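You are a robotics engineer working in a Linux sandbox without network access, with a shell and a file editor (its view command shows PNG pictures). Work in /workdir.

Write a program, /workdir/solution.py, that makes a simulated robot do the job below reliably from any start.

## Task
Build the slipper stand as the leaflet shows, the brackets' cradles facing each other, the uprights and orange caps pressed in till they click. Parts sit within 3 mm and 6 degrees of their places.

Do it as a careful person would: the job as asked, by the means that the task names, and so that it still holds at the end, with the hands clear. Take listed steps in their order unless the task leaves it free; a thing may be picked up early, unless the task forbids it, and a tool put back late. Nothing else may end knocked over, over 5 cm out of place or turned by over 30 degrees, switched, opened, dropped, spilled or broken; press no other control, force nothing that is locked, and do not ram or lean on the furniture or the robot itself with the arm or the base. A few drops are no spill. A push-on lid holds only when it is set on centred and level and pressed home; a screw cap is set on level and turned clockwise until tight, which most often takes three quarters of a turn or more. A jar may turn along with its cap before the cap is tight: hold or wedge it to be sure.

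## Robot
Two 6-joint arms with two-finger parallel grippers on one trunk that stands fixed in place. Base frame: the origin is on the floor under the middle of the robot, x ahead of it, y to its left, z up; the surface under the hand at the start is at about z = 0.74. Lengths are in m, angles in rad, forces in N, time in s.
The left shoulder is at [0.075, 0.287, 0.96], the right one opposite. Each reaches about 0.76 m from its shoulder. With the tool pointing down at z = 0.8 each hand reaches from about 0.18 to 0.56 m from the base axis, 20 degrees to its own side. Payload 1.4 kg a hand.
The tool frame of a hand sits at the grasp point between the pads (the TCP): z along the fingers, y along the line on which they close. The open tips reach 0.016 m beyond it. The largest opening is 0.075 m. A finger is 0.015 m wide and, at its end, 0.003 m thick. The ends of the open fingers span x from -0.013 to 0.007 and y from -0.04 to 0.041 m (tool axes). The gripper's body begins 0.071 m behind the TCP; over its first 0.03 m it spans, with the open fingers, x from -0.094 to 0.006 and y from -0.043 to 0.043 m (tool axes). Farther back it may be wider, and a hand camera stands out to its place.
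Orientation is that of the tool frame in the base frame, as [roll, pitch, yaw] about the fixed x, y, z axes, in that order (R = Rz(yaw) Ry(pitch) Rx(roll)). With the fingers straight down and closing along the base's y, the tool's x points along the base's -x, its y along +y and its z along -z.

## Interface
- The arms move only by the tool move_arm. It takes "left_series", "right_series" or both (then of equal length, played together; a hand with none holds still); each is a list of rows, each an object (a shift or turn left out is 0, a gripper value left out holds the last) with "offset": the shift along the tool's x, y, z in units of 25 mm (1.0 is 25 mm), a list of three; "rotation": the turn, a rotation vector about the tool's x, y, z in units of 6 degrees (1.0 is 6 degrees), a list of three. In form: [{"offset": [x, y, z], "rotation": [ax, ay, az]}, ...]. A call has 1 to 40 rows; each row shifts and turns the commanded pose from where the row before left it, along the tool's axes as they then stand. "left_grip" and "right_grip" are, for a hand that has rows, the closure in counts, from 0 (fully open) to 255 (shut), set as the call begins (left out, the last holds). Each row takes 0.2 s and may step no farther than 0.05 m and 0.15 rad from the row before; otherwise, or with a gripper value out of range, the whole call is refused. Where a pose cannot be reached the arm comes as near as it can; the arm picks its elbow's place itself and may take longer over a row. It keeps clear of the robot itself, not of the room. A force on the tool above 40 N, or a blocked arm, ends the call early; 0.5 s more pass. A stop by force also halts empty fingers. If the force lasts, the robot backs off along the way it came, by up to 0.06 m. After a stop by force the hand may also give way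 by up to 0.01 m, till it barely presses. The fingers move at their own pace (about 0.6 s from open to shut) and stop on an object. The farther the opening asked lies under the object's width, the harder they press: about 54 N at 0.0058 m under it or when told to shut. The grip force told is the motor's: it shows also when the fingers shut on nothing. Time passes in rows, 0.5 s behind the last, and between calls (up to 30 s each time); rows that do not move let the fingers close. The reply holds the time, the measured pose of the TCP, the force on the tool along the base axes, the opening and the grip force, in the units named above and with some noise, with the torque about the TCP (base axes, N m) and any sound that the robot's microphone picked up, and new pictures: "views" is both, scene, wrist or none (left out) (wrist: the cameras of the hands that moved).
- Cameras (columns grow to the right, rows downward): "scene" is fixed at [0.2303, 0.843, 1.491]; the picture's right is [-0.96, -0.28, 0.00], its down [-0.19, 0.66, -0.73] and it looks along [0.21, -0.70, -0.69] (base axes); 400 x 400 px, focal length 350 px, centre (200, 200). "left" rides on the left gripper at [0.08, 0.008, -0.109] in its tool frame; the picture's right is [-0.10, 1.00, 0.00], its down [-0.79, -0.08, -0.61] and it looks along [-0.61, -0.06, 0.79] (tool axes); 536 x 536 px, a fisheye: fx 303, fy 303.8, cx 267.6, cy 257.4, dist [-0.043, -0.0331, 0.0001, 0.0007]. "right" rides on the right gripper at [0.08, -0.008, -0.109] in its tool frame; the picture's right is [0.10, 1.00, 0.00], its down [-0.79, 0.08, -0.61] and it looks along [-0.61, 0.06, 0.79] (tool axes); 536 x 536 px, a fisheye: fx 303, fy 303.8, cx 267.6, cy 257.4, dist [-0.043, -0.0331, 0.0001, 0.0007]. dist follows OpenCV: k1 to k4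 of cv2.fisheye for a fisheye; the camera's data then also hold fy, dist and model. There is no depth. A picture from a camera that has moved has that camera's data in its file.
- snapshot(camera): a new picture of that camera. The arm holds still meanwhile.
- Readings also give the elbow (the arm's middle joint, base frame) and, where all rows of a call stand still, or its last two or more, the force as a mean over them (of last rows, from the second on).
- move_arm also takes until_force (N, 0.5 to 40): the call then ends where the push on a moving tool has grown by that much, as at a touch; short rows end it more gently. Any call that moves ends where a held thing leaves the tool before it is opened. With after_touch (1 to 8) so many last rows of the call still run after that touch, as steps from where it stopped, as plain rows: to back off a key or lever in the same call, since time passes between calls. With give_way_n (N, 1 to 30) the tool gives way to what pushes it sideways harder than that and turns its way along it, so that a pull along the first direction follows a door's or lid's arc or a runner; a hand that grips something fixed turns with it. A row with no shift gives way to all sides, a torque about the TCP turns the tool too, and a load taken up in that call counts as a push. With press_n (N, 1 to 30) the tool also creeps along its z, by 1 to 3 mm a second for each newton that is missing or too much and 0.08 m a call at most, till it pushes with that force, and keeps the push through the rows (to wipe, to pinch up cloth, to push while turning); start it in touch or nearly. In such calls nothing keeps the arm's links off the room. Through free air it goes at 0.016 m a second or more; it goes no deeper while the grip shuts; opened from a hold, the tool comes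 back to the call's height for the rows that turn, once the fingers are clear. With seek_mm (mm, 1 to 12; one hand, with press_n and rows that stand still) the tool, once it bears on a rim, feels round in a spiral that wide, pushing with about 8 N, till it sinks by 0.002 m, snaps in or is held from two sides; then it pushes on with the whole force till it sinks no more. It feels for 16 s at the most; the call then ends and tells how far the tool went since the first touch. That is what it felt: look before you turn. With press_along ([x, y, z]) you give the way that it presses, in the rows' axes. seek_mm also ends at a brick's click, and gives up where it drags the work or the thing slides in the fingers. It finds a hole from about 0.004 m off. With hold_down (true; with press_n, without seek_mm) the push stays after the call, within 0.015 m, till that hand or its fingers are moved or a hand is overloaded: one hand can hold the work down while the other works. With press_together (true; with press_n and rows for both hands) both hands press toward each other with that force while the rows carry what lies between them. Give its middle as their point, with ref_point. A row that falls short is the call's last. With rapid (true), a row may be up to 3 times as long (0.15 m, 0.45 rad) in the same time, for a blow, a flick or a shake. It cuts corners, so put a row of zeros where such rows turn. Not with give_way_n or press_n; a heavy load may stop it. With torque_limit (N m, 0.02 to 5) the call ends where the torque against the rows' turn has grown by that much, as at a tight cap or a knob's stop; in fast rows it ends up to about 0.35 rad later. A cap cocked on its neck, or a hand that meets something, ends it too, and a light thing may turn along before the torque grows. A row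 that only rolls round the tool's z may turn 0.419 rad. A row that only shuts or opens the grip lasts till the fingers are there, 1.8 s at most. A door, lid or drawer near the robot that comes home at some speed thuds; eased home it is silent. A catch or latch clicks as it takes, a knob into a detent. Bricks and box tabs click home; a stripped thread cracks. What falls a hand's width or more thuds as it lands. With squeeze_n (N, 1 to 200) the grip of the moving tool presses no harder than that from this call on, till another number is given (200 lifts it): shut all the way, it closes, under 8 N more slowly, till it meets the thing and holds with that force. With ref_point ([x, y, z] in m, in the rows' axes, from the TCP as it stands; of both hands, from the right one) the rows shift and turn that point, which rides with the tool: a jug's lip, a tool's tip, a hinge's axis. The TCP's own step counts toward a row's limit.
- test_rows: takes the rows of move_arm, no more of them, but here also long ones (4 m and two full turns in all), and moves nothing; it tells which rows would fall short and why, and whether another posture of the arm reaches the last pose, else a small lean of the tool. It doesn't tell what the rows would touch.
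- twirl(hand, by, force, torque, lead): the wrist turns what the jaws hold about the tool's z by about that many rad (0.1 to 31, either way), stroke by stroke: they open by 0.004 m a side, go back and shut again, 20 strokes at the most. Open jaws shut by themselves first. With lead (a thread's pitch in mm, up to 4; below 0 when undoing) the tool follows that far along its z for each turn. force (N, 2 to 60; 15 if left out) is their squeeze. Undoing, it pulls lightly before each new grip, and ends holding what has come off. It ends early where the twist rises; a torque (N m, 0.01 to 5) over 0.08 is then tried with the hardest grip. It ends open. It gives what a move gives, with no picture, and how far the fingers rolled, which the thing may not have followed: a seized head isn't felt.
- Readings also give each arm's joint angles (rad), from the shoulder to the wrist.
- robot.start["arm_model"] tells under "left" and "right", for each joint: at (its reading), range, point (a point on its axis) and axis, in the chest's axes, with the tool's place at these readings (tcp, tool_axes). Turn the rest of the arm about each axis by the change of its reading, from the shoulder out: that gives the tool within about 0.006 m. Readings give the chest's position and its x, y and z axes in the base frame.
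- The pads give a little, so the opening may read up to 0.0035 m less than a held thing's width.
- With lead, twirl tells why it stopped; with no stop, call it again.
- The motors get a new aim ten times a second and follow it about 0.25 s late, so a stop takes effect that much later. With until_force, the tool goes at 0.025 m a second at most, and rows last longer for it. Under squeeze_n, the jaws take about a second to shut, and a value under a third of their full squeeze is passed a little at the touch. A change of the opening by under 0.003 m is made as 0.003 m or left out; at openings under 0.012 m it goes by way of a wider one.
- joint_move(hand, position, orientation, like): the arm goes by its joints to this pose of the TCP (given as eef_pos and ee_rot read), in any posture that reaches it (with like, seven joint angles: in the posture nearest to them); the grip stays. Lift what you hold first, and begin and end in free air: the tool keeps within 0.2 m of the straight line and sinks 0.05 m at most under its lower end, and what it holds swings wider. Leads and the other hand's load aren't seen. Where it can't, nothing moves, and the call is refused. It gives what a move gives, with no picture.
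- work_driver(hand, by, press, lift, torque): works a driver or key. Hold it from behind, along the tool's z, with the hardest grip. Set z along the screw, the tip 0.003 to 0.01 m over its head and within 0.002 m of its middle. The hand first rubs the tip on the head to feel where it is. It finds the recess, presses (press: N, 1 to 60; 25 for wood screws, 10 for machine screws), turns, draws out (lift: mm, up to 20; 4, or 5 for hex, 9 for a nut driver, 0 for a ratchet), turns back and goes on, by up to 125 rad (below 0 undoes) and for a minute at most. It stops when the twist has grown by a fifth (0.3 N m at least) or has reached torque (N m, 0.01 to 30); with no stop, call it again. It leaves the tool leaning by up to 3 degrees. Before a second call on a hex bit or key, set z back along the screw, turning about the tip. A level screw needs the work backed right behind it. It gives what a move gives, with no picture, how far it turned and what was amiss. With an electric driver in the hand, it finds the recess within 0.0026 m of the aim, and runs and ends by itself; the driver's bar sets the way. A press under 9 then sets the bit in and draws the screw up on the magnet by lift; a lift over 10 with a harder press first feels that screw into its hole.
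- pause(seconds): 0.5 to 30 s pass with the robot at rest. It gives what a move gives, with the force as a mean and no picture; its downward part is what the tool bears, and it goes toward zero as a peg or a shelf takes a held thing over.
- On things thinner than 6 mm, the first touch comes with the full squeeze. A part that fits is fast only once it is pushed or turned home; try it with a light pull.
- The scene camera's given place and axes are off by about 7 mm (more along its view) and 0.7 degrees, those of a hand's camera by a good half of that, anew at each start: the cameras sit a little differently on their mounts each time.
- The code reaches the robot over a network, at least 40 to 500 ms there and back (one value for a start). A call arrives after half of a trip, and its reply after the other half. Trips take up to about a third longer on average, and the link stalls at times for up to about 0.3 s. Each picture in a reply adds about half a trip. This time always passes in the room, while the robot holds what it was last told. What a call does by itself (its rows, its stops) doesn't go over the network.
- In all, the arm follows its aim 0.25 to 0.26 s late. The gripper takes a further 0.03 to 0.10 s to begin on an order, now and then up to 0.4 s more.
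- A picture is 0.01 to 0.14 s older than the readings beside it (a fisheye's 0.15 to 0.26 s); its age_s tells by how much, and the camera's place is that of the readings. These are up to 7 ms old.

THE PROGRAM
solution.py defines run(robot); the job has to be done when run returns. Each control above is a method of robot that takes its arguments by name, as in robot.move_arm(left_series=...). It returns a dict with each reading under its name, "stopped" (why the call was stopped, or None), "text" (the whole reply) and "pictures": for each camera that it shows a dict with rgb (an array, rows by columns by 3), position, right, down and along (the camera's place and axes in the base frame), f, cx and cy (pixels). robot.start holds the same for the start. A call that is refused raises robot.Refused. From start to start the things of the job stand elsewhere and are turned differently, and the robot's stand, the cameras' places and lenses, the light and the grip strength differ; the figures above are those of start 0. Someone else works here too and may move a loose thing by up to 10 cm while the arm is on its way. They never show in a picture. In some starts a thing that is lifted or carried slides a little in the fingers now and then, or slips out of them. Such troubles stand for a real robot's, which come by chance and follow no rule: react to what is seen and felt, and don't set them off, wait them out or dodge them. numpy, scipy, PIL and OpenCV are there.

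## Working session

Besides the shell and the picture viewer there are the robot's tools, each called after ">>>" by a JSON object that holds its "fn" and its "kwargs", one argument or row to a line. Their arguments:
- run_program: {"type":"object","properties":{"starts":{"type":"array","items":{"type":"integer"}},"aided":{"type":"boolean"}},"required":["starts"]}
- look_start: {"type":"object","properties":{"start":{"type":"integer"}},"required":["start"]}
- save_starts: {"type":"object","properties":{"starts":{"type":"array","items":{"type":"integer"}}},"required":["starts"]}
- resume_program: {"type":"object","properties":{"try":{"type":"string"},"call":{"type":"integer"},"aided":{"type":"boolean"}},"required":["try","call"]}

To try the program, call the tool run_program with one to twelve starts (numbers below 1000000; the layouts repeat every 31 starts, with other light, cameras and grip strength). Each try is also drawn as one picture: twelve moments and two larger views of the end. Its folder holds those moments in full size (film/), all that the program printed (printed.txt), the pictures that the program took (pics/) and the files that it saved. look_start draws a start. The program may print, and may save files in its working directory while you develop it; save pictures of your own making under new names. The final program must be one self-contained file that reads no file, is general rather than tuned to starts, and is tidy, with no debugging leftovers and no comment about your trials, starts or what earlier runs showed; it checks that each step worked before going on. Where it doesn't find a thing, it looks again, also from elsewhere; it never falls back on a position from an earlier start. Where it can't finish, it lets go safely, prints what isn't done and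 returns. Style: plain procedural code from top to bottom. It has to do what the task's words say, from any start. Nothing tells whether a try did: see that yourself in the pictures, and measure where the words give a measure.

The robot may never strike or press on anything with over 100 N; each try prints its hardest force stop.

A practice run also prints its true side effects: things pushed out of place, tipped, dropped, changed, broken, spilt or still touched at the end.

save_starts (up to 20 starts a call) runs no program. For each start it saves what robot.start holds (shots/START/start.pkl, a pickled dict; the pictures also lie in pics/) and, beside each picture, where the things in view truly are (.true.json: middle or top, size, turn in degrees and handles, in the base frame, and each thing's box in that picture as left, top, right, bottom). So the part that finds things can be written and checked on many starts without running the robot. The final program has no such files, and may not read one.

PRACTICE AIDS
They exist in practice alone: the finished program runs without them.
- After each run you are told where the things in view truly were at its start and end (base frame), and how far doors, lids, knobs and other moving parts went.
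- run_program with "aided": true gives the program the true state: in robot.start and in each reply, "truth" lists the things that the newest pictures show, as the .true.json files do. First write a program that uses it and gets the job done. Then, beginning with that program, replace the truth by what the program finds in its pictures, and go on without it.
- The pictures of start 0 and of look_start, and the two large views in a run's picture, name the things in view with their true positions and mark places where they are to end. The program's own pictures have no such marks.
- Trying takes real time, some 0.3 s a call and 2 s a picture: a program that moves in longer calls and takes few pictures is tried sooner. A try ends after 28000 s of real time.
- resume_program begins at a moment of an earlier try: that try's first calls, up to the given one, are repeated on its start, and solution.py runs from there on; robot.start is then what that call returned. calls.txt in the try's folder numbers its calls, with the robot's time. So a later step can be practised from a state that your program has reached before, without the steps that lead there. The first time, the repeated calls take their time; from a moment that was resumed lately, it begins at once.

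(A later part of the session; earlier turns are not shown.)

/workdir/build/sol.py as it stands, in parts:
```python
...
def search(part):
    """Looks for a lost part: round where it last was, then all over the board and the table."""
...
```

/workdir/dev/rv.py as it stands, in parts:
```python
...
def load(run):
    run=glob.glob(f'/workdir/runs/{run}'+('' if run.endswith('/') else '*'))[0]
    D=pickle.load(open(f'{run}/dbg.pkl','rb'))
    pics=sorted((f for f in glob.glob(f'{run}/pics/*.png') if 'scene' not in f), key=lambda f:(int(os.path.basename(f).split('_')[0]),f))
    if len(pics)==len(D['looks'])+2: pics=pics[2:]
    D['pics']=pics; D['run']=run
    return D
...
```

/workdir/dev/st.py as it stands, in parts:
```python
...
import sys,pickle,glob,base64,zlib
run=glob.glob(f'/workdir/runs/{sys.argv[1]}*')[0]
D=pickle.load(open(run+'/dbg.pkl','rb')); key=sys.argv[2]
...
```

>>> {"fn": "run_program", "kwargs": {
  "starts": [1,14,8,27,30],
  "aided": true
}}

```text
start 1: the program ran to its end; ended at 278 s after 182 calls; force stops 0; side effects: none; picture: runs/010_start1/film.png
truly, at the start (base frame, m): side bracket middle [0.455, -0.155, 0.772], turned -90.0 degrees; side bracket middle [0.455, -0.214, 0.772], turned 90.0 degrees; shelf rod middle [0.42, 0.281, 0.768], turned 0.0 degrees; shelf rod middle [0.42, 0.336, 0.768], turned 0.0 degrees; shelf rod middle [0.42, 0.391, 0.768], turned 0.0 degrees; shelf rod middle [0.42, 0.446, 0.768], turned 0.0 degrees; upright tube middle [0.455, -0.285, 0.827], turned -90.0 degrees; upright tube middle [0.455, -0.345, 0.827], turned -90.0 degrees; upright tube middle [0.535, -0.285, 0.827], turned -90.0 degrees; upright tube middle [0.535, -0.345, 0.827], turned -90.0 degrees; corner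 cap middle [0.317, -0.186, 0.764], turned 38.0 degrees; corner cap middle [0.404, -0.314, 0.764], turned -165.0 degrees; corner cap middle [0.332, -0.363, 0.764], turned 177.0 degrees; corner cap middle [0.316, -0.293, 0.764], turned 69.0 degrees; slipper stand bottom middle [0.45, 0.06, 0.775], turned -90.0 degrees; slipper stand board middle [0.42, 0.06, 0.755], turned -90.0 degrees
truly, at the end (base frame, m): side bracket middle [0.523, -0.16, 0.772], turned -84.0 degrees; side bracket middle [0.529, -0.218, 0.772], turned 96.0 degrees; shelf rod middle [0.444, 0.271, 0.768], turned 6.0 degrees; shelf rod middle [0.439, 0.326, 0.768], turned 6.0 degrees; shelf rod middle [0.433, 0.38, 0.768], turned 6.0 degrees; shelf rod middle [0.427, 0.435, 0.768], turned 6.0 degrees; upright tube middle [0.537, -0.288, 0.827], turned -84.0 degrees; upright tube middle [0.645, 0.208, 0.747], turned 175.0 degrees; upright tube middle [0.617, -0.28, 0.827], turned -84.0 degrees; upright tube middle [0.623, -0.34, 0.827], turned -84.0 degrees; corner cap middle [0.389, -0.204, 0.764], turned 44.0 degrees; corner cap middle [0.489, -0.322, 0.764], turned -159.0 degrees; corner cap middle [0.422, -0.378, 0.764], turned -177.0 degrees; corner cap middle [0.399, -0.31, 0.764], turned 75.0 degrees; slipper stand board middle [0.467, 0.051, 0.755], turned -84.0 degrees; slipper stand bottom middle [0.449, 0.015, 0.775], turned -73.0 degrees
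Traceback (most recent call last):
  File "solution.py", line 1532, in run
    if DBG['t'] > 700 or not fill(kind, goal): raise Exception('stop')
                                               ^^^^^^^^^^^^^^^^^^^^^^^
Exception: stop

start 14: the program ran to its end; ended at 711 s after 364 calls; force stops 0; side effects: none; picture: runs/010_start14/film.png
truly, at the start (base frame, m): side bracket middle [0.555, -0.206, 0.772], turned -90.0 degrees; side bracket middle [0.631, -0.268, 0.77], turned 104.0 degrees; shelf rod middle [0.52, 0.231, 0.768], turned 0.0 degrees; shelf rod middle [0.52, 0.286, 0.768], turned 0.0 degrees; shelf rod middle [0.52, 0.341, 0.768], turned 0.0 degrees; shelf rod middle [0.52, 0.396, 0.768], turned 0.0 degrees; upright tube middle [0.555, -0.335, 0.827], turned -90.0 degrees; upright tube middle [0.555, -0.395, 0.827], turned -90.0 degrees; upright tube middle [0.635, -0.335, 0.827], turned -90.0 degrees; upright tube middle [0.635, -0.395, 0.827], turned -90.0 degrees; corner cap middle [0.458, -0.375, 0.764], turned 164.0 degrees; corner cap middle [0.457, -0.32, 0.764], turned 29.0 degrees; corner cap middle [0.405, -0.362, 0.764], turned -11.0 degrees; corner cap middle [0.453, -0.506, 0.751], turned -82.0 degrees
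truly, at the end (base frame, m): side bracket middle [0.555, -0.206, 0.772], turned -90.0 degrees; side bracket middle [0.632, -0.268, 0.77], turned 104.0 degrees; shelf rod middle [0.52, 0.231, 0.768], turned 0.0 degrees; shelf rod middle [0.52, 0.286, 0.768], turned 0.0 degrees; shelf rod middle [0.52, 0.341, 0.768], turned 0.0 degrees; shelf rod middle [0.52, 0.396, 0.768], turned 0.0 degrees; upright tube middle [0.658, 0.15, 0.853], turned -45.0 degrees; upright tube middle [0.468, 0.155, 0.853], turned -33.0 degrees; upright tube middle [0.745, -0.15, 0.753], turned -92.0 degrees; upright tube middle [0.65, -0.15, 0.853], turned -72.0 degrees; corner cap middle [0.458, -0.375, 0.764], turned 164.0 degrees; corner cap middle [0.457, -0.32, 0.764], turned 30.0 degrees; corner cap middle [0.406, -0.362, 0.764], turned -11.0 degrees; corner cap middle [0.453, -0.506, 0.751], turned -82.0 degrees; slipper stand leaflet middle [0.813, 0.108, 0.873], turned -89.0 degrees; blue football shirt middle [0.716, 0.55, 0.782], its own corners (two of the hem, then the upper outer ends) [[0.652, 0.557, 0.746], [0.731, 0.574, 0.745], [0.744, 0.476, 0.77], [0.661, 0.601, 0.745]], the middle of its top edge [0.809, 0.49, 0.746], 15% lying open
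Traceback (most recent call last):
  File "solution.py", line 1532, in run
    if DBG['t'] > 700 or not fill(kind, goal): raise Exception('stop')
                                               ^^^^^^^^^^^^^^^^^^^^^^^
Exception: stop

start 8: the program ran to its end; ended at 459 s after 304 calls; force stops 0; side effects: none; picture: runs/010_start8/film.png
truly, at the start (base frame, m): side bracket middle [0.405, -0.105, 0.772], turned -90.0 degrees; side bracket middle [0.405, -0.164, 0.772], turned 90.0 degrees; shelf rod middle [0.37, 0.331, 0.768], turned 0.0 degrees; shelf rod middle [0.37, 0.386, 0.768], turned 0.0 degrees; shelf rod middle [0.37, 0.441, 0.768], turned 0.0 degrees; shelf rod middle [0.37, 0.496, 0.768], turned 0.0 degrees; upright tube middle [0.405, -0.235, 0.827], turned -90.0 degrees; upright tube middle [0.405, -0.295, 0.827], turned -90.0 degrees; upright tube middle [0.485, -0.235, 0.827], turned -90.0 degrees; upright tube middle [0.485, -0.295, 0.827], turned -90.0 degrees; corner cap middle [0.31, -0.224, 0.764], turned -127.0 degrees; corner cap middle [0.357, -0.223, 0.764], turned -47.0 degrees; corner cap middle [0.326, -0.309, 0.764], turned 1.0 degrees; corner cap middle [0.26, -0.264, 0.764], turned -15.0 degrees; slipper stand bottom middle [0.4, 0.11, 0.775], turned -90.0 degrees; slipper stand board middle [0.37, 0.11, 0.755], turned -90.0 degrees
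truly, at the end (base frame, m): side bracket middle [0.414, 0.263, 0.928], turned -93.0 degrees; side bracket middle [0.401, -0.035, 0.928], turned 87.0 degrees; shelf rod middle [0.37, 0.331, 0.768], turned 0.0 degrees; shelf rod middle [0.37, 0.386, 0.768], turned 0.0 degrees; shelf rod middle [0.37, 0.441, 0.768], turned 0.0 degrees; shelf rod middle [0.37, 0.496, 0.768], turned 0.0 degrees; upright tube middle [0.509, 0.259, 0.853], turned -42.0 degrees; upright tube middle [0.319, 0.268, 0.853], turned -21.0 degrees; upright tube middle [0.306, -0.032, 0.853], turned 115.0 degrees; upright tube middle [0.495, -0.04, 0.853], turned -72.0 degrees; corner cap middle [0.31, -0.224, 0.764], turned -127.0 degrees; corner cap middle [0.357, -0.223, 0.764], turned -47.0 degrees; corner cap middle [0.326, -0.309, 0.764], turned 1.0 degrees; corner cap middle [0.26, -0.264, 0.764], turned -15.0 degrees; slipper stand bottom middle [0.407, 0.114, 0.775], turned -93.0 degrees; slipper stand board middle [0.37, 0.11, 0.755], turned -90.0 degrees

start 27: the program ran to its end; ended at 541 s after 285 calls; force stops 0; side effects: none; picture: runs/010_start27/film.png
truly, at the start (base frame, m): side bracket middle [0.405, -0.056, 0.772], turned -90.0 degrees; side bracket middle [0.405, -0.114, 0.772], turned 90.0 degrees; shelf rod middle [0.37, 0.381, 0.768], turned 0.0 degrees; shelf rod middle [0.37, 0.436, 0.768], turned 0.0 degrees; shelf rod middle [0.37, 0.491, 0.768], turned 0.0 degrees; shelf rod middle [0.37, 0.546, 0.768], turned 0.0 degrees; upright tube middle [0.405, -0.185, 0.827], turned -90.0 degrees; upright tube middle [0.405, -0.245, 0.827], turned -90.0 degrees; upright tube middle [0.485, -0.185, 0.827], turned -90.0 degrees; upright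 tube middle [0.485, -0.245, 0.827], turned -90.0 degrees; corner cap middle [0.262, -0.077, 0.764], turned 166.0 degrees; corner cap middle [0.343, -0.269, 0.764], turned -70.0 degrees; corner cap middle [0.324, -0.191, 0.764], turned -134.0 degrees; corner cap middle [0.267, -0.272, 0.764], turned -71.0 degrees; slipper stand bottom middle [0.4, 0.16, 0.775], turned -90.0 degrees; slipper stand board middle [0.37, 0.16, 0.755], turned -90.0 degrees
truly, at the end (base frame, m): side bracket middle [0.388, 0.015, 0.928], turned 88.0 degrees; side bracket middle [0.335, -0.158, 0.772], turned 90.0 degrees; shelf rod middle [0.37, 0.381, 0.768], turned 0.0 degrees; shelf rod middle [0.37, 0.436, 0.768], turned 0.0 degrees; shelf rod middle [0.37, 0.491, 0.768], turned 0.0 degrees; shelf rod middle [0.37, 0.546, 0.768], turned 0.0 degrees; upright tube middle [0.494, 0.311, 0.853], turned -29.0 degrees; upright tube middle [0.483, 0.011, 0.853], turned -23.0 degrees; upright tube middle [0.304, 0.317, 0.853], turned -6.0 degrees; upright tube middle [0.293, 0.018, 0.853], turned 142.0 degrees; corner cap middle [0.262, -0.077, 0.764], turned 166.0 degrees; corner cap middle [0.343, -0.269, 0.764], turned -70.0 degrees; corner cap middle [0.324, -0.191, 0.764], turned -134.0 degrees; corner cap middle [0.267, -0.272, 0.764], turned -71.0 degrees; slipper stand bottom middle [0.393, 0.164, 0.775], turned -92.0 degrees; slipper stand board middle [0.37, 0.16, 0.755], turned -90.0 degrees
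Traceback (most recent call last):
  File "solution.py", line 1532, in run
    if DBG['t'] > 700 or not fill(kind, goal): raise Exception('stop')
                                               ^^^^^^^^^^^^^^^^^^^^^^^
Exception: stop

start 30: the program ran to its end; ended at 656 s after 358 calls; force stops 0; side effects: none; picture: runs/010_start30/film.png
truly, at the start (base frame, m): side bracket middle [0.505, -0.255, 0.772], turned -90.0 degrees; side bracket middle [0.581, -0.313, 0.77], turned 85.0 degrees; shelf rod middle [0.47, 0.181, 0.768], turned 0.0 degrees; shelf rod middle [0.47, 0.236, 0.768], turned 0.0 degrees; shelf rod middle [0.47, 0.291, 0.768], turned 0.0 degrees; shelf rod middle [0.47, 0.346, 0.768], turned 0.0 degrees; upright tube middle [0.505, -0.385, 0.827], turned -90.0 degrees; upright tube middle [0.505, -0.445, 0.827], turned -90.0 degrees; upright tube middle [0.585, -0.385, 0.827], turned -90.0 degrees; upright tube middle [0.585, -0.445, 0.827], turned -90.0 degrees; corner cap middle [0.358, -0.422, 0.764], turned 47.0 degrees; corner cap middle [0.345, -0.325, 0.768], turned -90.0 degrees; corner cap middle [0.417, -0.335, 0.764], turned 60.0 degrees; corner cap middle [0.44, -0.387, 0.764], turned -112.0 degrees; slipper stand bottom middle [0.5, -0.04, 0.775], turned -90.0 degrees; slipper stand board middle [0.47, -0.04, 0.755], turned -90.0 degrees
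truly, at the end (base frame, m): side bracket middle [0.501, 0.109, 0.928], turned -90.0 degrees; side bracket middle [0.503, -0.19, 0.928], turned 90.0 degrees; shelf rod middle [0.47, 0.181, 0.768], turned 0.0 degrees; shelf rod middle [0.47, 0.236, 0.768], turned 0.0 degrees; shelf rod middle [0.47, 0.291, 0.768], turned 0.0 degrees; shelf rod middle [0.47, 0.346, 0.768], turned 0.0 degrees; upright tube middle [0.596, 0.11, 0.853], turned -39.0 degrees; upright tube middle [0.597, -0.19, 0.853], turned -75.0 degrees; upright tube middle [0.406, 0.109, 0.853], turned -34.0 degrees; upright tube middle [0.407, -0.191, 0.853], turned -70.0 degrees; corner cap middle [0.358, -0.422, 0.764], turned 47.0 degrees; corner cap middle [0.345, -0.325, 0.768], turned -90.0 degrees; corner cap middle [0.417, -0.335, 0.764], turned 60.0 degrees; corner cap middle [0.44, -0.387, 0.764], turned -112.0 degrees; slipper stand bottom middle [0.502, -0.04, 0.775], turned -90.0 degrees; slipper stand board middle [0.47, -0.04, 0.755], turned -90.0 degrees
```

```bash
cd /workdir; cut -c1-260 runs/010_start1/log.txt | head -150
```

```text
[4 16s]   travel left True 8s miss [0.7 0.2 0.7] q [-31  19  95  70 -19  78] w 0.0302
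[5 16s] look left True 0.98 jump [ 6.5 -4.5  3.5] stand [0.4 0.1 0. ]
[6 20s]   travel left True 4s miss [ 0.8 -1.6  0.4] q [-2 31 88 66 -9 67] w 0.0302
[7 20s] look left True 0.95 jump [-1.   0.9  0.3] stand [ 0.4  0.1 -0. ]
[8 24s]   travel left True 3s miss [ 0.6 -0.   2. ] q [-18  35  93  64  -4  20] w 0.0302
[9 24s] look left True 0.87 jump [ 0.5  1.8 -0.3] stand [-0.2 -1.1  0. ]
[11 36s]   travel right True 12s miss [-2.3  0.1  0.1] q [ -2  23  89  67 -20  88] w 0.0302
[12 36s] look right True 0.85 jump [ 7.3 -3.   2.7] stand [-0.4  0.6  0. ]
[13 45s]   travel right True 9s miss [1.9 1.5 2.5] q [ 20  15 103  68   7 -49] w 0.0302
[14 45s] look right True 0.76 jump [-0.4  2.7 -1.5] stand [-0.4  0.4 -0.2]
[15 49s]   travel right True 4s miss [ 2.1  1.3 -1.4] q [ 26  38  73  70  20 -83] w 0.0302
[16 49s] look right True 0.86 jump [-0.2 -0.6  0.5] stand [ 0.2 -0.1  0.1]
[16 49s] PICK_OUT 3 cpu 7 bracket10 [35, -275, 0, 0, 0, 10, 0, -10, 0]; bracket11 [35, -215, 0, 0, 0, 10, 0, 10, 0]; cap12 [-104, -354, 15, 0, 0, 10, 0, 10, 0]; cap13 [-103, -246, 16, 0, 0, 10, 0, 10, 0]; cap14 [-16, -374, 16, 0, 0, 10, 0, 10, 0]; cap15 [-88, 
[16 49s] PLAN tube3 right cost 18.4 grasp [ -2  -1   2 -21 119  12] to [125 150  98   0   0  30] final cpu 1
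[16 49s] CHECKPOINT move0
[18 72s]   travel right True 23s miss [ 3.  -1.   3.8] q [-21   4 149 -26 -34 -23] w 0.0302
[19 72s] look right True 0.50 jump [ 0.8  1.5 -4.1] stand [ 0.1 -0.1 -0. ] | tube3 20/111 [0. 0. 0. 0. 0. 0.]
[19 72s]    truth tube3 ERR[-0.  0.  0.]@[  35 -405   75] y-90.0 t0 | stand ERR[ 0.1 -0.1  0. ]
[19 72s] LOST tube3
[19 72s] PICK False w 0.0302
[19 72s] MOVED tube3 
[19 72s] PLAN tube5 right cost 18.0 grasp [ -3   0   2 -10 120   6] to [126 150  98   0   0  40] final cpu 1
[19 72s] CHECKPOINT move1
[20 76s]   travel right True 4s miss [0.1 0.4 0.1] q [-12  15 135 -30 -19 -11] w 0.0302
[21 76s] look right True 0.71 jump [-3.8  0.9 -1.8] stand [0.1 0.1 0. ] | tube5 109/111 [ 1.2 -0.2 -0.1  0.1  0.8 -0. ]
[21 76s]    truth tube5 ERR[ 1.2 -0.2 -0.1]@[ 115 -405   75] y-90.0 t0 | stand ERR[ 0.2 -0.   0. ]
[23 79s] look right False 0.36 jump [-0. -0. -0.] stand [0. 0. 0.] | tube5 109/111 [ 0.  0.  0. -0. -0. -0.]
[23 79s]    truth tube5 ERR[-7.8 -1.2 -0.1]@[ 124 -404   75] y-89.0 t0 | stand ERR[-4.8 -0.   0. ]
[23 79s] PICK False w 0.03
[23 79s] MOVED tube5 
[23 79s] PLAN tube5 right cost 17.8 grasp [ -3   0   2 -10 120   6] to [126 150  98   0   0  40] final cpu 1
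[23 79s] CHECKPOINT move2
[24 81s]   travel right True 3s miss [-0.3  0.1  0.9] q [-12  16 133 -29 -19 -11] w 0.0302
[25 81s] look right True 0.68 jump [-8.9  2.  -1.6] stand [-0.5  0.5 -0.1] | tube5 108/109 [ 0.3 -0.  -0.   0.   0.2 -0. ]
[25 81s]    truth tube5 ERR[-7.5 -1.2 -0.1]@[ 124 -404   75] y-89.0 t0 | stand ERR[-5.3  0.5  0. ]
[27 84s] look right False 0.14 jump [-0. -0. -0.] stand [0. 0. 0.] | tube5 108/109 [ 0.  0.  0.  0. -0. -0.]
[27 84s]    truth tube5 ERR[-21.5  -1.2  -0.1]@[ 138 -404   75] y-88.0 t0 | stand ERR[-12.3   2.5   0
[27 84s] PICK False w 0.0302
[27 84s] MOVED tube5 
[27 84s] PLAN tube5 right cost 17.8 grasp [ -3   0   2 -10 120   6] to [125 150  98   0   0  40] final cpu 1
[27 84s] CHECKPOINT move3
[28 87s]   travel right True 3s miss [-0.6 -1.  -0.7] q [-12  17 131 -27 -19 -11] w 0.0302
[29 87s] look right True 0.61 jump [-13.8   1.2  -0.4] stand [-0.3  0.5 -0. ] | tube5 103/106 [ 0.5 -0.2 -0.1  0.1  0.4 -0. ]
[29 87s]    truth tube5 ERR[-21.   -1.5  -0.2]@[ 138 -404   75] y-88.0 t0 | stand ERR[-12.6   3.1   0
[31 90s] look right True 0.71 jump [-15.9  -2.2   0.8] stand [-0.1  0.  -0. ] | tube5 114/114 [-0.7  0.4  0.1 -0.2 -0.5  0. ]
[31 90s]    truth tube5 ERR[-33.6  -1.1  -0.1]@[ 150 -404   75] y-88.0 t0 | stand ERR[-19.7   4.1   0
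[38 98s]   settle [ -7.7   4.8 -18.9   0.1   3.4   0.1] -> [-2.6  1.  -4.2  0.1  3.9 -0.5] n 6 False
[44 103s]   settle [ 0.3  1.5 -9.4  0.1  3.9 -0.5] -> [ 0.6  0.3  2.1 -0.6 -0.6 -0.2] n 6 False
[46 107s] PICK True w 0.0095
[47 107s] look right True 0.58 jump [-50.    4.2  -0.3] stand [0.2 0.  0. ] | tube5 15/67 [ 0.  0.  0.  0. -0.  0.]
[47 107s]    truth tube5 ERR[-60.6   5.7   1. ]@[ 124 -407  109] y-99.0 t4 | stand ERR[-47.5   7.1   0
[49 123s]   travel right True 15s miss [7.5 4.9 0.4] q [ 43  78  19  19 -11  -6] w 0.0095
[50 123s] look right True 0.64 jump [ -0.6 -12.6  -0.1] stand [ 1.1  0.3 -0.3] | tube5 24/70 [ 0.  0.  0.  0. -0.  0.]
[50 123s]    truth tube5 ERR[-22.5  10.9   4.1]@[139 123 138] y-55.0 t1 | stand ERR[-46.5   7.5   0
[55 129s] TEXT move_arm stopped in row 2 (right hand): the arm was blocked; the commanded pose is now the measured one
[57 131s]   settle [  7.8  16.9 -12.7   0.1   1.9  -0.4] -> [ 7.5  7.1 20.3 -1.2  1.8  0.7] n 7 False
[58 131s] look right True 0.70 jump [ 1.1 -1.   0.1] stand [-0.4  0.6  0.1] | tube5 26/64 [ 0.2  0.2  0.  -0.2  0.1  0.3]
[58 131s]    truth tube5 ERR[-22.7  10.7   4. ]@[141 131 106] y-57.0 t2 | stand ERR[-46.9   9.1   0
[64 138s]   settle [ 5.4  8.  14.5 -1.4  1.8  0.9] -> [ 1.3  0.8  2.8 -3.1  3.3  3. ] n 6 False
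[69 143s]   lower (1.2 0.1 -20.2) (-0.2 0.3 -15.0) (-0.5 -0.0 -9.1) (-0.7 0.1 -2.1) (-2.0 -1.3 1.9) end [-2.  -1.3  1.9 -3.1  3.7  3.6] F [-4.  -4.3  1.3]
[70 143s] look right True 0.70 jump [-14.1 -19.6  -2.3] stand [0.1 0.1 0.1] | tube5 18/44 [ 0.  0. -0. -0.  0.  0.]
[70 143s]    truth tube5 ERR[-38.4  -6.3   2.4]@[148 136  92] y-59.0 t4 | stand ERR[-49.8   5.2   0
[72 146s] look right True 0.55 jump [ 9.  14.9 -0.5] stand [ 0.4  0.1 -0.2] | tube5 24/72 [ 0.  0.  0. -0. -0. -0.]
[72 146s]    truth tube5 ERR[-29.2   8.    4.9]@[146 135 131] y-59.0 t4 | stand ERR[-49.4   5.2   0
[78 153s]   settle [ 3.   4.4 -6.9 -3.4  5.3  5.2] -> [-2.4 -1.8 -6.5 -5.2  6.6  6. ] n 6 False
[79 153s] look right False 0.49 jump [-0. -0. -0.] stand [ 0.  0. -0.] | tube5 24/72 [ 0.  0.  0. -0. -0. -0.]
[79 153s]    truth tube5 ERR[-30.1   8.    2.3]@[150 139 130] y-60.0 t6 | stand ERR[-49.4   5.2   0
[85 160s]   settle [-1.4 -1.6 -8.5 -5.   6.2  5.9] -> [ -4.1  -3.4 -11.9  -5.7   6.7   6.3] n 6 False
[88 162s]   lower (-2.0 -2.3 -41.2) (18.9 14.2 -1.9) (23.5 15.2 11.7) end [23.5 15.2 11.7  0.  -0.   5.8] F [3.2 2.6 0.4]
[89 162s] look right True 0.77 jump [ 1.2  0.8 12.7] stand [0.  0.1 0. ] | tube5 16/54 [ 0.  0.  0. -0. -0. -0.]
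[89 162s]    truth tube5 ERR[-31.    9.6  10.7]@[134 127  82] y-61.0 t3 | stand ERR[-49.4   6.3   0
[91 166s] look right True 0.60 jump [ -9.4  -2.2 -12.5] stand [ 0.4 -0.2 -0.2] | tube5 19/44 [-0.   0.1  0.  -0.1  0.   0.1]
[91 166s]    truth tube5 ERR[-38.4  10.1  -0.7]@[126 125  87] y-60.0 t4 | stand ERR[-48.9   8.1   0
[92 168s] TEXT move_arm stopped in row 2 (right hand): the arm was blocked; the commanded pose is now the measured one
[98 173s]   settle [43.9 19.4 43.1  2.9 -2.7  5.7] -> [ 1.8 -3.   7.1 -4.9  6.5  6.5] n 7 False
[99 173s] look right False 0.45 jump [-0. -0. -0.] stand [0. 0. 0.] | tube5 19/44 [ 0.  0.  0.  0. -0. -0.]
[99 173s]    truth tube5 ERR[-36.9   7.8   1.8]@[154 141 121] y-60.0 t7 | stand ERR[-48.9   7.1   0
[105 179s]   settle [ 2.  -3.6  0.9 -4.8  6.4  6.5] -> [-4.  -3.   3.4 -5.7  7.1  6.3] n 6 False
[107 181s]   lower (-3.8 -2.8 -23.6) (-9.4 -7.6 -45.4) end [ -9.4  -7.6 -45.4  -7.3   8.9   6.2] F [1.  1.7 1.2]
[108 181s] look right True 0.57 jump [ -1.6  -0.6 -18.5] stand [ 0.  -0.1 -0. ] | tube5 25/71 [ 0.  0.  0.  0. -0. -0.]
[108 181s]    truth tube5 ERR[-31.5   7.3   9.6]@[154 142 114] y-59.0 t8 | stand ERR[-46.9  10.    0
[110 183s] look right True 0.55 jump [16.9 20.1 15.6] stand [ 0.2 -0.2 -0.2] | tube5 25/72 [ 0.  0.  0.  0. -0. -0.]
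[110 183s]    truth tube5 ERR[-18.9  24.5   1.8]@[154 141 122] y-59.0 t8 | stand ERR[-42.7  15.8   0
[116 189s]   settle [-16.3 -20.3   4.9  -4.4   7.2   5.4] -> [-0.2  0.5  9.3 -1.8  1.6  6. ] n 6 False
[117 189s] look right False 0.42 jump [-0. -0. -0.] stand [0. 0. 0.] | tube5 25/72 [ 0.  0.  0.  0. -0. -0.]
[117 189s]    truth tube5 ERR[-24.4  27.2   0.3]@[151 121 121] y-60.0 t4 | stand ERR[-30.7  34.8   0
[123 196s]   settle [-0.2 -0.1  3.1 -1.8  1.5  5.9] -> [ 0.1  0.2 -0.4 -1.5  1.9  5.5] n 6 True
[126 198s]   lower (1.7 0.7 -20.1) (-1.5 -1.3 -22.2) (-0.3 1.0 1.9) end [-0.3  1.   1.9 -0.9  1.8  5.5] F [2.2 1.2 4.2]
[127 198s] look right True 0.61 jump [  9.5 -12.6  17. ] stand [0.  0.1 0.1] | tube5 29/65 [ 0.2 -0.   0.  -0.2  0.3  0.3]
[127 198s]    truth tube5 ERR[-16.   14.4  13.1]@[152 122 100] y-60.0 t3 | stand ERR[-28.7  35.9   0
[129 201s] look right False 0.42 jump [-0. -0. -0.] stand [0. 0. 0.] | tube5 29/65 [ 0.  0.  0. -0.  0.  0.]
[129 201s]    truth tube5 ERR[-13.5  14.8  15.7]@[150 120 107] y-61.0 t3 | stand ERR[-27.7  35.9   0
[135 208s]   settle [-8.5 12.1  6.7 -3.  -0.   7.2] -> [ 0.1 11.9 13.8 -0.1  0.5  5.4] n 6 False
[136 208s] look right True 0.62 jump [23.   8.8 -0.8] stand [-0.1  0.   0.1] | tube5 28/71 [ 0.  0.  0. -0.  0.  0.]
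[136 208s]    truth tube5 ERR[10.8 22.  10.5]@[139 125 104] y-59.0 t0 | stand ERR[-21.8  37.    0
[142 215s]   settle [-20.3  -0.6   9.9  -3.5  -1.4   2.9] -> [ 4.   9.4 21.5  3.  -2.8 -0.9] n 6 False
[143 216s]   lower (10.2 13.6 12.7) end [10.2 13.6 12.7  4.1 -4.3 -1.1] F [-4.2 -4.2  0.1]
[144 216s] look right True 0.69 jump [ 18.8 -13.   -3. ] stand [0.1 0.  0.5] | tube5 25/39 [ 0.   0.1 -0.   0.   0.  -0. ]
[144 216s]    truth tube5 ERR[27.3 10.8  2.8]@[115 119  76] y-55.0 t9 | stand ERR[-8.6 43.   0. ]
[146 220s] look right False 0.45 jump [-0. -0. -0.] stand [0. 0. 0.] | tube5 25/39 [ 0.  0.  0.  0. -0. -0.]
[146 220s]    truth tube5 ERR[26.7 11.4  5.7]@[110 113  94] y-54.0 t10 | stand ERR[-2.6 45.   0. ]
[152 227s]   settle [-2.2 35.4 29.   6.1 -6.1  1.4] -> [ 2.4 -0.1  9.   2.4 -2.4 -2.4] n 6 False
[153 227s] look right False 0.29 jump [-0. -0. -0.] stand [0. 0. 0.] | tube5 25/39 [ 0.  0.  0.  0. -0. -0.]
[153 227s]    truth tube5 ERR[23.6 17.   8.1]@[104 139 113] y-52.0 t6 | stand ERR[-1.6 46.   0. ]
[154 229s] TEXT move_arm stopped in row 2 (right hand): the arm was blocked; the commanded pose is now the measured one
[160 235s]   settle [ 2.1 -0.9  3.3  2.5 -2.5 -2.3] -> [-4.1 -3.2 -8.9  1.1 -0.9 -3. ] n 7 False
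[162 237s]   lower (5.1 4.7 -17.6) (10.7 10.9 3.1) end [10.7 10.9  3.1  4.5 -4.2 -3.6] F [-0.4 -0.3 -1.5]
[163 237s] look right True 0.59 jump [ 18.1 -29.2   8.5] stand [0.1 0.1 0.1] | tube5 32/60 [ 0.  -0.2 -0.1  0.1  0.1 -0.1]
[163 237s]    truth tube5 ERR[ 40.5 -16.8  14.4]@[ 99 135  89] y-50.0 t8 | stand ERR[ 0.5 47.   0. ]
[164 240s] PUT False
[165 241s]   push 0 moved [-0.5  0.6 -2.5 -0.1 -0.2 -0. ] F [-1.8 -3.6  1. ] w 0.0092
[168 246s] look right True 0.60 jump [-6.8  2.9  9.2] stand [ 0.3 -0.1  0.1] | tube5 7/79 [ 0.  0.  0. -0.  0.  0.]
[168 246s]    truth tube5 ERR[-86.9 -30.  118.2]@[225 148  -5] y175.0 t90 | stand ERR[ 2.8 46.9  0. ]
[168 246s] MOVED tube5 
[168 246s] PLAN tube5 left cost 12.0 grasp [ -1   1  33  52 142 -14] to [127 152  98   0   0  30] final cpu 1
[168 246s] CHECKPOINT move4
[171 266s]   travel left True 20s miss [-0.6 -6.7  4.9] q [-13  42  58  58  -3 -15] w 0.0302
[172 266s] look left False 0.09 jump [-0. -0. -0.] stand [ 0.  0. -0.] | tube5 7/79 [ 0.  0.  0. -0.  0.  0.]
[172 266s]    truth tube5 ERR[-86.9 -30.  118.2]@[225 148  -5] y175.0 t90 | stand ERR[ 2.8 46.9  0. ]
[172 266s] PICK False w 0.0302
[172 266s] MOVED tube5 
[172 266s] PLAN tube5 left cost 12.0 grasp [ -1   1  33  52 142 -14] to [127 152  98   0   0  30] final cpu 0
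[172 266s] CHECKPOINT move5
[173 268s]   travel left True 2s miss [-2.5 -3.   0.8] q [-13  42  57  58  -3 -15] w 0.0302
[174 268s] look left False 0.08 jump [-0. -0. -0.] stand [ 0.  0. -0.] | tube5 7/79 [ 0.  0.  0. -0.  0.  0.]
[174 268s]    truth tube5 ERR[-86.9 -30.  118.2]@[225 148  -5] y175.0 t90 | stand ERR[ 2.8 46.9  0. ]
[174 268s] PICK False w 0.0302
[174 268s] MOVED tube5 
[174 268s] PLAN tube5 left cost 12.0 grasp [ -1   1  33  52 142 -14] to [127 152  98   0   0  30] final cpu 1
[174 268s] CHECKPOINT move6
[175 271s]   travel left True 2s miss [-2.9 -2.5 -3.3] q [-13  42  56  58  -3 -15] w 0.0302
[176 271s] look left False 0.10 jump [-0. -0. -0.] stand [ 0.  0. -0.] | tube5 7/79 [ 0.  0.  0. -0.  0.  0.]
[176 271s]    truth tube5 ERR[-86.9 -30.  118.2]@[225 148  -5] y175.0 t90 | stand ERR[ 2.8 46.9  0. ]
[176 271s] PICK False w 0.0302
[176 271s] MOVED tube5 
[176 271s] PLAN tube5 left cost 12.0 grasp [ -1   1  33  52 142 -14] to [127 152  98   0   0  30] final cpu 1
[176 271s] CHECKPOINT move7
[177 273s]   travel left True 2s miss [-0.5 -3.1  0.3] q [-13  42  57  58  -3 -15] w 0.0302
[178 273s] look left False 0.14 jump [-0. -0. -0.] stand [ 0.  0. -0.] | tube5 7/79 [ 0.  0.  0. -0.  0.  0.]
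[178 273s]    truth tube5 ERR[-86.9 -30.  118.2]@[225 148  -5] y175.0 t90 | stand ERR[ 2.8 46.9  0. ]
[178 273s] PICK False w 0.0302
[178 273s] MOVED tube5 
[178 273s] PLAN tube5 left cost 12.0 grasp [ -1   1  33  52 142 -14] to [127 152  98   0   0  30] final cpu 1
[178 273s] CHECKPOINT move8
[179 276s]   travel left True 2s miss [-0.4 -3.   0.4] q [-13  42  57  58  -3 -15] w 0.0302
[180 276s] look left False 0.17 jump [-0. -0. -0.] stand [ 0.  0. -0.] | tube5 7/79 [ 0.  0.  0. -0.  0.  0.]
[180 276s]    truth tube5 ERR[-86.9 -30.  118.2]@[225 148  -5] y175.0 t90 | stand ERR[ 2.8 46.9  0. ]
[180 276s] PICK False w 0.0302
[180 276s] MOVED tube5 
[180 276s] PLAN tube5 left cost 12.0 grasp [ -1   1  33  52 142 -14] to [127 152  98   0   0  30] final cpu 1
```

View /workdir/runs/010_start1/film.png

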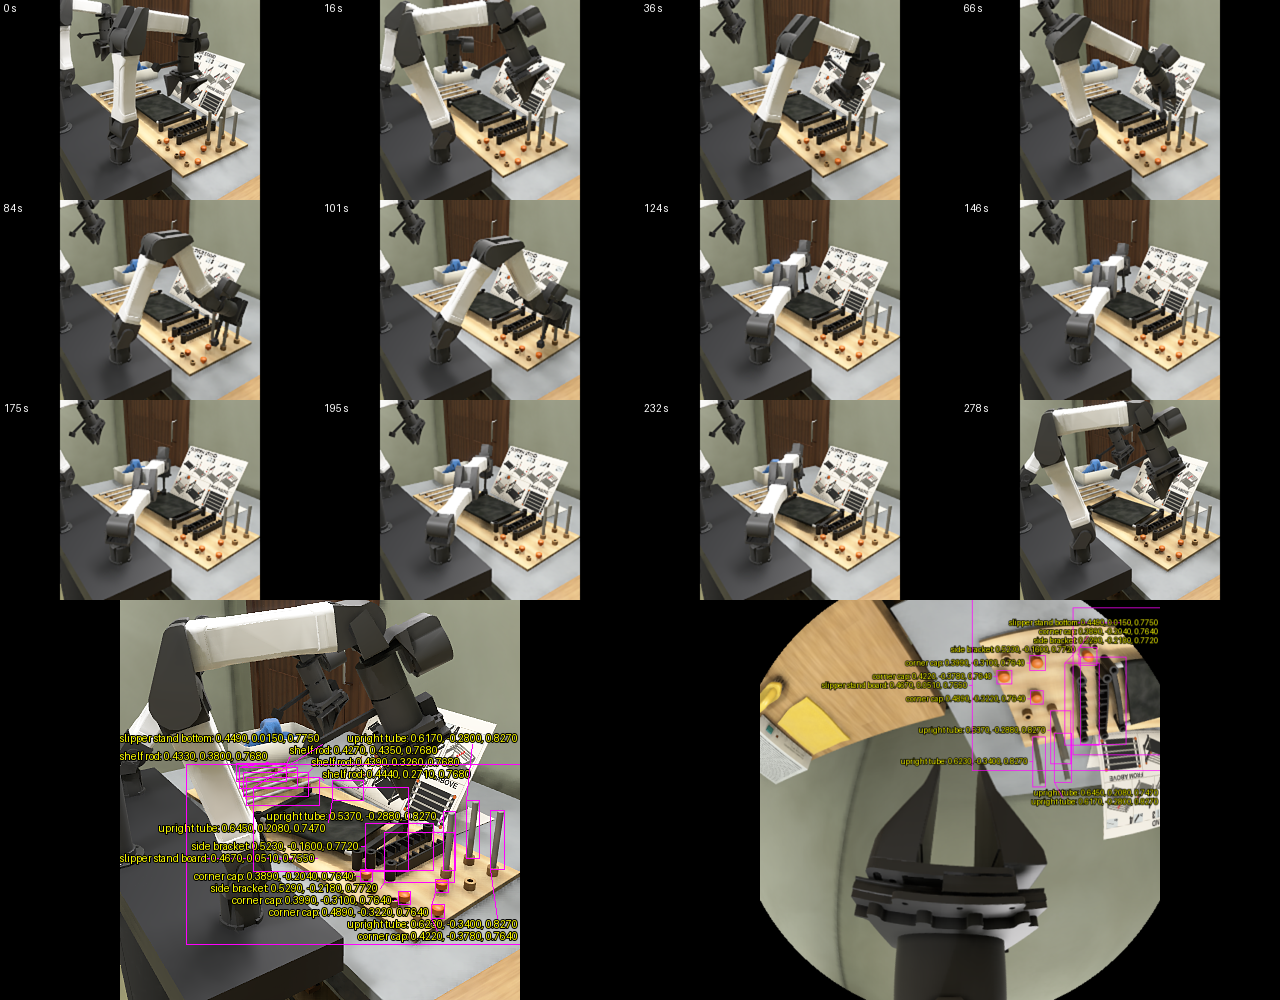

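```bash
cd /workdir && cat > dev/lg.py <<'E'
# lg.py RUN [from [to]] [grep regex]: condensed log
import sys,glob,re
run=glob.glob(f'/workdir/runs/{sys.argv[1]}')[0]
a=int(sys.argv[2]) if len(sys.argv)>2 else 0; b=int(sys.argv[3]) if len(sys.argv)>3 else 9999
pat=sys.argv[4] if len(sys.argv)>4 else '.'
out=[]
for l in open(run+'/log.txt'):
    m=re.match(r'\[(\d+) (\d+)s\] (.*)',l)
    if not m: out.append(l.rstrip()); continue
    n=int(m[1]); t=m[3]
    if not a<=n<=b or not re.search(pat,t) or 'CHECKPOINT' in t: continue
    t=re.sub(r'\s+',' ',t).replace('[ ','[').replace(' ]',']').replace('-0. ','0 ').replace('-0.]','0]').replace('. ',' ').replace('.]',']').strip()
    t=t.replace('[0 0 0 0 0 0]','').replace(' True','').replace('look right','R').replace('look left','L')
    if t.startswith('truth'): t=re.sub(r'@\[.*?\]','',t); out[-1:]=[(out[-1] if out else '')+' '+t[6:].replace('| stand ERR','S')]; continue
    if t.startswith('push') and out and ' push' in out[-1]: out[-1]+=' | '+re.sub(r'moved \[(\S+ \S+ \S+).*',r'\1',t[5:]); continue
    if t.startswith('push'): t=re.sub(r'moved \[(\S+ \S+ \S+).*',r'\1',t)
    out.append(f'{n} {t}'[:260])
print('\n'.join(out))
E
python dev/lg.py 010_start8 16 125
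```

```text
16 R 0.88 jump [-2.8 -1.7 -2] stand [0.2 -0.1 0]
16 PICK_OUT 3 cpu 7 bracket10 [35, -275, 0, 0, 0, 10, 0, -10, 0]; bracket11 [36, -215, -1, 0, 0, 10, 0, 10, 0]; cap12 [-13, -333, 16, 0, 0, 10, 0, 10, 0]; cap13 [-60, -334, 16, 0, 0, 10, 0, 10, 0]; cap14 [-109, -372, 12, 4, 9, 0, -9, 4, 0]; cap15 [-44, -419, 1
16 PLAN tube2 left cost 12.7 grasp [-1 2 17 72 124 -26] to [126 150 97 0 0 50] final cpu 1
19 travel left 30s miss [-0.5 0 -4.3] q [-58 54 50 32 1 -2] w 0.0304
20 L 0.93 jump [-0.3 2.1 -4] stand [0 0 0] | tube2 93/103 [0.7 0.1 -0.1 0 0.3 0] tube2 ERR[0.7 0.1 -0.1] y-90.0 t0 S[0.6 0 0]@[3
22 L 0.91 jump [-1.8 -1 -0.3] stand [0 0 0] | tube2 112/119 [0.2 0 0.1 0 0 0] tube2 ERR[0.9 0 0] y-90.0 t0 S[0.6 0 0]@[3
26 settle [-1 0.5 -2.2 0.3 0.2 0] -> [-1.4 1.5 -0.1 0.5 0 -0.2] n 3
27 settle [-0.3 -0.3 -5.7 0.5 0 -0.2] -> [-0.1 0.6 0.3 0.5 -0.2 0] n 1
29 PICK w 0.012
30 L 0.84 jump [-1.9 -0.4 -0.7] stand [0 0 0] | tube2 66/99 [-0.7 0 0.2 0 -1.1 0] tube2 ERR[1.8 -0.4 0] y-91.0 t1 S[0.6 0 0]@[3
31 travel left 9s miss [-0.1 -2.4 3.4] q [-4 13 113 13 4 1] w 0.012
32 L 0.86 jump [-2 -2.6 -3.2] stand [-0.1 2.2 0.1] | tube2 66/95 [0.1 -0.2 0 0 0 0] tube2 ERR[1.2 2.5 0] y-41.0 t2 S[0.5 2.2 0]@[3
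38 settle [4.2 3 -5.5 0.3 -1.4 0] -> [0.3 0.8 1.7 0.2 -0.8 0.1] n 6
39 L 0.81 jump [-0.2 0.4 -0.5] stand [-0.6 -0.2 -0.2] | tube2 66/94 [0 -0.1 0 0 0 0] tube2 ERR[1.4 1.2 -0.6] y-41.0 t1 S[-0.1 2 0]
44 settle [1.2 -0.4 -2.9 0.1 -0.9 -0.2] -> [0.3 -0.4 1.3 0.2 -0.4 -0.3] n 5
52 lower (2.2 1.3 -21.4) (-1.2 2.1 -17.2) (-1.1 2.5 -13.8) (-1.4 2.4 -10.0) (-1.3 2.2 -5.4) (-1.4 2.0 -2.7) (-1.5 2.0 -2.4) (-2.5 2.2 -2.3) end [-2.5 2.2 -2.3 -0.1 -0.5 1] F [-1.5 0.3 7.5]
53 L 0.83 jump [0.7 0.6 0.9] stand [-0.7 -0.6 -0.1] | tube2 47/69 [0 -0.1 0 0.1 0.1 0] tube2 ERR[1.8 0.1 -1] y-42.0 t2 S[-0.8 1.4 0]
53 PUT
54 push 6 -0.5 0.8 -1.5 | 9 -0.2 0.9 -1 | 12 0.7 0 -1 | 15 1.1 0.2 -1.5 | 18 -1.8 0 -4 | 21 2.7 0.3 -4 | 24 10.2 -0.8 -1.7 | 27 15.6 -2.2 -2.2
62 TEXT move_arm heard: snap
62 push 30 16 0.3 -5.7 | 0 13.8 -3.1 16.8
63 PRESS
64 push 0 0.5 -0.1 1.2
67 L False 0.32 jump [0 0 0] stand [0 0 0] | tube2 47/69  tube2 ERR[-14 0.9 -3.5] y-42.0 t0 S[-7.8 -2.6 0]
67 MOVED tube2 done
67 PLAN tube3 right cost 12.7 grasp [-2 0 17 12 140 -4] to [-65 152 97 0 0 70] final cpu 1
69 travel right 14s miss [2.2 -0.3 3.2] q [5 -5 138 11 9 10] w 0.0295
70 R 0.85 jump [-1.2 1.9 -0.8] stand [0.7 -0.3 0.1] | tube3 55/65 [-0.1 0.2 0 -0.3 0 0] tube3 ERR[-0.1 0.2 0] y-90.0 t0 S[-7 -2.8 0]
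72 R 0.79 jump [-1 1.8 -0.9] stand [0.5 -0.4 0.1] | tube3 62/78 [-0.1 -0.5 0.1 0.2 -0.1 0] tube3 ERR[-0.2 -0.3 0.1] y-90.0 t0 S[-6.6 -3.3 0]
73 settle [0.6 0.5 -1.9 0.2 -0.2 0] -> [0.6 0.5 -1.9 0.2 -0.2 0] n 0
75 settle [2.7 0.1 -7.6 0.2 -0.2 0] -> [-0.6 0.1 -0.5 0.2 0.1 -0.1] n 2
77 PICK w 0.0118
78 R 0.80 jump [0.5 0.2 0.5] stand [0.1 0.4 0.1] | tube3 41/87 [0.4 0 -0.1 -0.2 0.5 0.2] tube3 ERR[1.7 -0.8 2.4] y-90.0 t0 S[-6.5 -2.9 0]
80 travel right 12s miss [-0.2 0.5 -6.4] q [67 55 45 41 5 4] w 0.0118
81 R 0.66 jump [-9.2 -3.4 -12.1] stand [3.6 -0.7 -1.4] | tube3 46/82 [0.1 0.1 -0.1 0 0.1 0] tube3 ERR[-3.7 1.2 -4.5] y-20.0 t1 S[-2.9 -3.5 0]
87 settle [13.5 5.9 -5.1 1 1.7 -1.5] -> [1 3.2 5.1 -0.7 0.7 0.1] n 6 False
88 R 0.80 jump [0.1 -0.9 -1.5] stand [0.8 0.5 -0.6] | tube3 46/83 [-0.1 -0.1 0 0 -0.2 0] tube3 ERR[-2.7 -0.9 -3.4] y-22.0 t1 S[-2 -3 0]@[3
94 settle [3.4 4.4 0.9 -0.7 0.7 -0.6] -> [0.6 1.3 0.3 -1.7 0.5 -0.6] n 6 False
104 lower (1.1 1.4 -25.8) (1.6 2.6 -18.8) (0.8 0.8 -18.5) (-0.6 -2.2 -16.9) (-0.9 -2.9 -12.8) (-0.4 -1.2 -1.5) (-0.2 -1.2 -1.3) (-0.3 -1.6 0.1) (-0.3 -1.6 0.2) (-0.2 -1.6 0.4) end [-0.2 -1.6 0.4 -1.2 0.3 -0.8] F [-2.1 -5.2 5.4]
105 R 0.75 jump [1.4 -0.1 1.9] stand [-0.3 0.3 0] | tube3 33/72 [0.2 0 0 0.1 0.1 -0.1] tube3 ERR[-2.3 -0.5 -2.8] y-21.0 t2 S[-2.3 -2.7 0]
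105 PUT
106 push 6 -1.9 -2 -2 | 9 -1.3 -0.6 -0.9
108 TEXT move_arm heard: snap
108 push 12 0 2.5 -2.1 | 0 2.5 2.6 4.6
109 PRESS
110 push 0 0.1 0.2 0.2
113 R 0.78 jump [1.7 -0.7 -2.1] stand [0.2 -0.5 -0.2] | tube3 74/86 [0.3 0.2 0 -0.4 -0.5 -0.2] tube3 ERR[-3.6 -3.2 -3.5] y-21.0 t0 S[-2.1 -3.2 0]
113 MOVED tube3 done
113 PLAN tube5 right cost 11.8 grasp [-1 0 33 -14 159 2] to [124 -153 98 0 0 18] final cpu 0
114 travel right 9s miss [0.3 0 0.8] q [1 28 86 49 -4 -10] w 0.0279
115 R 0.67 jump [0.6 3.7 0.8] stand [0.2 0.8 0] | tube5 63/75 [-0.8 -0.4 -0.1 0 -0.6 0] tube5 ERR[-0.8 -0.4 -0.1] y-90.0 t0 S[-1.9 -2.5 0]
117 R 0.65 jump [-0.1 2.2 0] stand [0.1 0.2 0] | tube5 83/92 [-0.2 -0.3 0 0 -0.2 0] tube5 ERR[-1 -0.7 -0.1] y-90.0 t0 S[-1.8 -2.2 0]
118 settle [1.1 -0.1 0 0.2 -0.5 -0.1] -> [1.1 -0.1 0 0.2 -0.5 -0.1] n 0
124 settle [2.2 0.1 -5.9 0.2 -0.5 -0.1] -> [-2.1 -1.5 -1.4 -0.1 0 -0.5] n 6 False
```

```bash
cd /workdir && python dev/lg.py 010_start8 126 400 'PLAN|lower|push|PUT|PRESS|PICK|TEXT|False|LOST|INSPECT|MOVED' | cut -c1-230; python - <<'E'
import pickle
for s in (8,30):
    D=pickle.load(open(f'/workdir/runs/010_start{s}/dbg.pkl','rb'))
    import numpy as np
    for t in D['truth']:
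        if any(k in t['name'] for k in ('tube','bracket','bottom')): print(t['name'], np.round((np.array(t['centre'])-D['board'])*1000,1), t['yaw'], t['tilt'], t.get('size'))
E
```

```text
126 PICK w 0.0118
147 lower (-1.4 -0.9 -24.9) (-1.4 -0.8 -20.9) (-0.2 -0.1 -14.3) (0.3 0.0 -10.7) (0.7 0.5 -5.1) (0.9 0.1 -3.7) (0.9 0.4 -3.3) (1.3 0.3 -3.1) end [1.3 0.3 -3.1 0.5 -0.9 -0.8] F [4.3 2.2 6.6]
148 PUT
149 push 6 -1.2 -2.2 -1.6
150 TEXT move_arm heard: snap
150 push 9 -0.9 -1.2 -1.6 | 0 2 0.8 1.7
151 PRESS
152 push 0 0.8 -0.4 0.3
155 MOVED tube5 done
155 PLAN tube4 right cost 11.3 grasp [0 -1 -12 -105 -125 -19] to [-65 -143 98 0 0 -153] final cpu 0
166 PICK w 0.012
181 lower (-2.1 -0.8 -23.8) (-0.2 -1.9 -23.5) (-1.1 -1.3 -23.5) end [-1.1 -1.3 -23.5 0.1 0.5 1.4] F [-0.3 -0.3 5.3]
200 lower (0.1 1.5 -22.5) (0.0 -0.1 -20.4) (0.5 0.4 -12.6) (0.5 0.5 -8.2) (0.4 0.5 -4.1) (0.1 -0.0 -3.8) (-1.1 1.3 -3.6) end [-1.1 1.3 -3.6 0.4 0.1 1.4] F [-0.8 0.6 7.6]
201 PUT
202 push 6 -1.1 0.1 -0.3 | 9 -0.5 0 -0.3 | 12 -0.2 -0.3 -0.3
205 TEXT move_arm heard: snap
205 push 15 -1 0.2 -1 | 0 2.8 -1.1 2.4
206 PRESS
207 push 0 0.5 -0.9 0.2
210 MOVED tube4 done
210 PLAN bracket10 right cost 13.6 grasp [27 -2 19 -177 0 31] to [30 -147 151 0 0 177] final cpu 0
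215 INSPECT bracket10 [([35, -275, 1, 0, 0, 10, 0, -10, 0], (115.4)), ([34, -276, 40, 0, 0, -10, 0, -10, 0], (31.6)), ([35, -270, 1, 0, -2, 10, 0, 10, 2], (24.2))] ERR[-0.5 -0.9 1.1]@[35 -274 20] y90.0 t0
215 PLAN bracket10 right cost 13.4 grasp [27 -2 19 -177 0 31] to [31 -147 151 0 0 178] final cpu 0
228 PICK w 0.0215
240 settle [-0.7 0 -6.1 0.6 -0.5 -0.2] -> [-1.4 1.7 0.3 0.9 -0.3 0.2] n 6 False
249 lower (0.9 -0.3 -23.2) (-1.1 1.9 -20.6) (0.4 -0.0 -18.5) (0.3 0.3 -13.1) (1.0 -0.3 -8.9) (0.8 -0.7 -8.2) (0.9 -0.9 -6.8) (1.0 -0.8 -6.6) (1.0 -0.9 -6.4) end [1 -0.9 -6.4 0.2 0.1 0.1] F [1.1 0.4 8.9]
250 PUT
251 push 0 0.8 -1.2 0.5
254 MOVED bracket10 done
254 PLAN bracket11 left cost 16.0 grasp [-26 -2 19 0 170 0] to [43 154 151 0 0 -2] final cpu 0
258 INSPECT bracket11 [([35, -216, 2, 0, 0, 10, 0, 10, 0], (114.8)), ([35, -217, 43, 0, 0, -10, 0, 10, 0], (66.2)), ([36, -220, 3, 0, 1, 10, 0, -10, 1], (9.6))] ERR[-0.4 -1.1 2]@[35 -215 20] y-90.0 t0
258 PLAN bracket11 left cost 16.1 grasp [-26 -2 19 0 170 0] to [43 154 151 0 0 -2] final cpu 0
274 PICK w 0.0215
291 settle [-0.4 0.9 -5.6 0.5 -1.1 0] -> [0 -1.5 -0.8 -0.1 0.3 -0.2] n 6 False
299 lower (0.6 -0.1 -23.2) (1.1 -0.3 -19.8) (0.7 -0.0 -15.8) (0.2 0.0 -12.4) (0.2 -0.2 -9.1) (0.2 -0.3 -5.7) (0.3 -0.3 -5.5) (0.5 -0.2 -4.7) end [0.5 -0.2 -4.7 -0.4 -0.3 -0.1] F [1.3 0.8 9.4]
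300 PUT
301 push 0 0 0.7 1.1
304 MOVED bracket11 done
side bracket [ 44. 153. 176.] -93.0 0 [0.025, 0.214, 0.04]
side bracket [  31. -145.  176.] 87.0 0 [0.025, 0.214, 0.04]
upright tube [139. 149. 101.] -42.0 0 [0.013, 0.013, 0.15]
upright tube [-51. 158. 101.] -21.0 0 [0.013, 0.013, 0.15]
upright tube [ -64. -142.  101.] 115.0 0 [0.013, 0.013, 0.15]
upright tube [ 125. -150.  101.] -72.0 0 [0.013, 0.013, 0.15]
slipper stand bottom [37.  4. 23.] -93.0 0 [0.324, 0.213, 0.046]
side bracket [ 31. 149. 176.] -90.0 0 [0.025, 0.214, 0.04]
side bracket [  33. -150.  176.] 90.0 0 [0.025, 0.214, 0.04]
upright tube [126. 150. 101.] -39.0 0 [0.013, 0.013, 0.15]
upright tube [ 127. -150.  101.] -75.0 0 [0.013, 0.013, 0.15]
upright tube [-64. 149. 101.] -34.0 0 [0.013, 0.013, 0.15]
upright tube [ -63. -151.  101.] -70.0 0 [0.013, 0.013, 0.15]
slipper stand bottom [32.  0. 23.] -90.0 0 [0.324, 0.213, 0.046]
```

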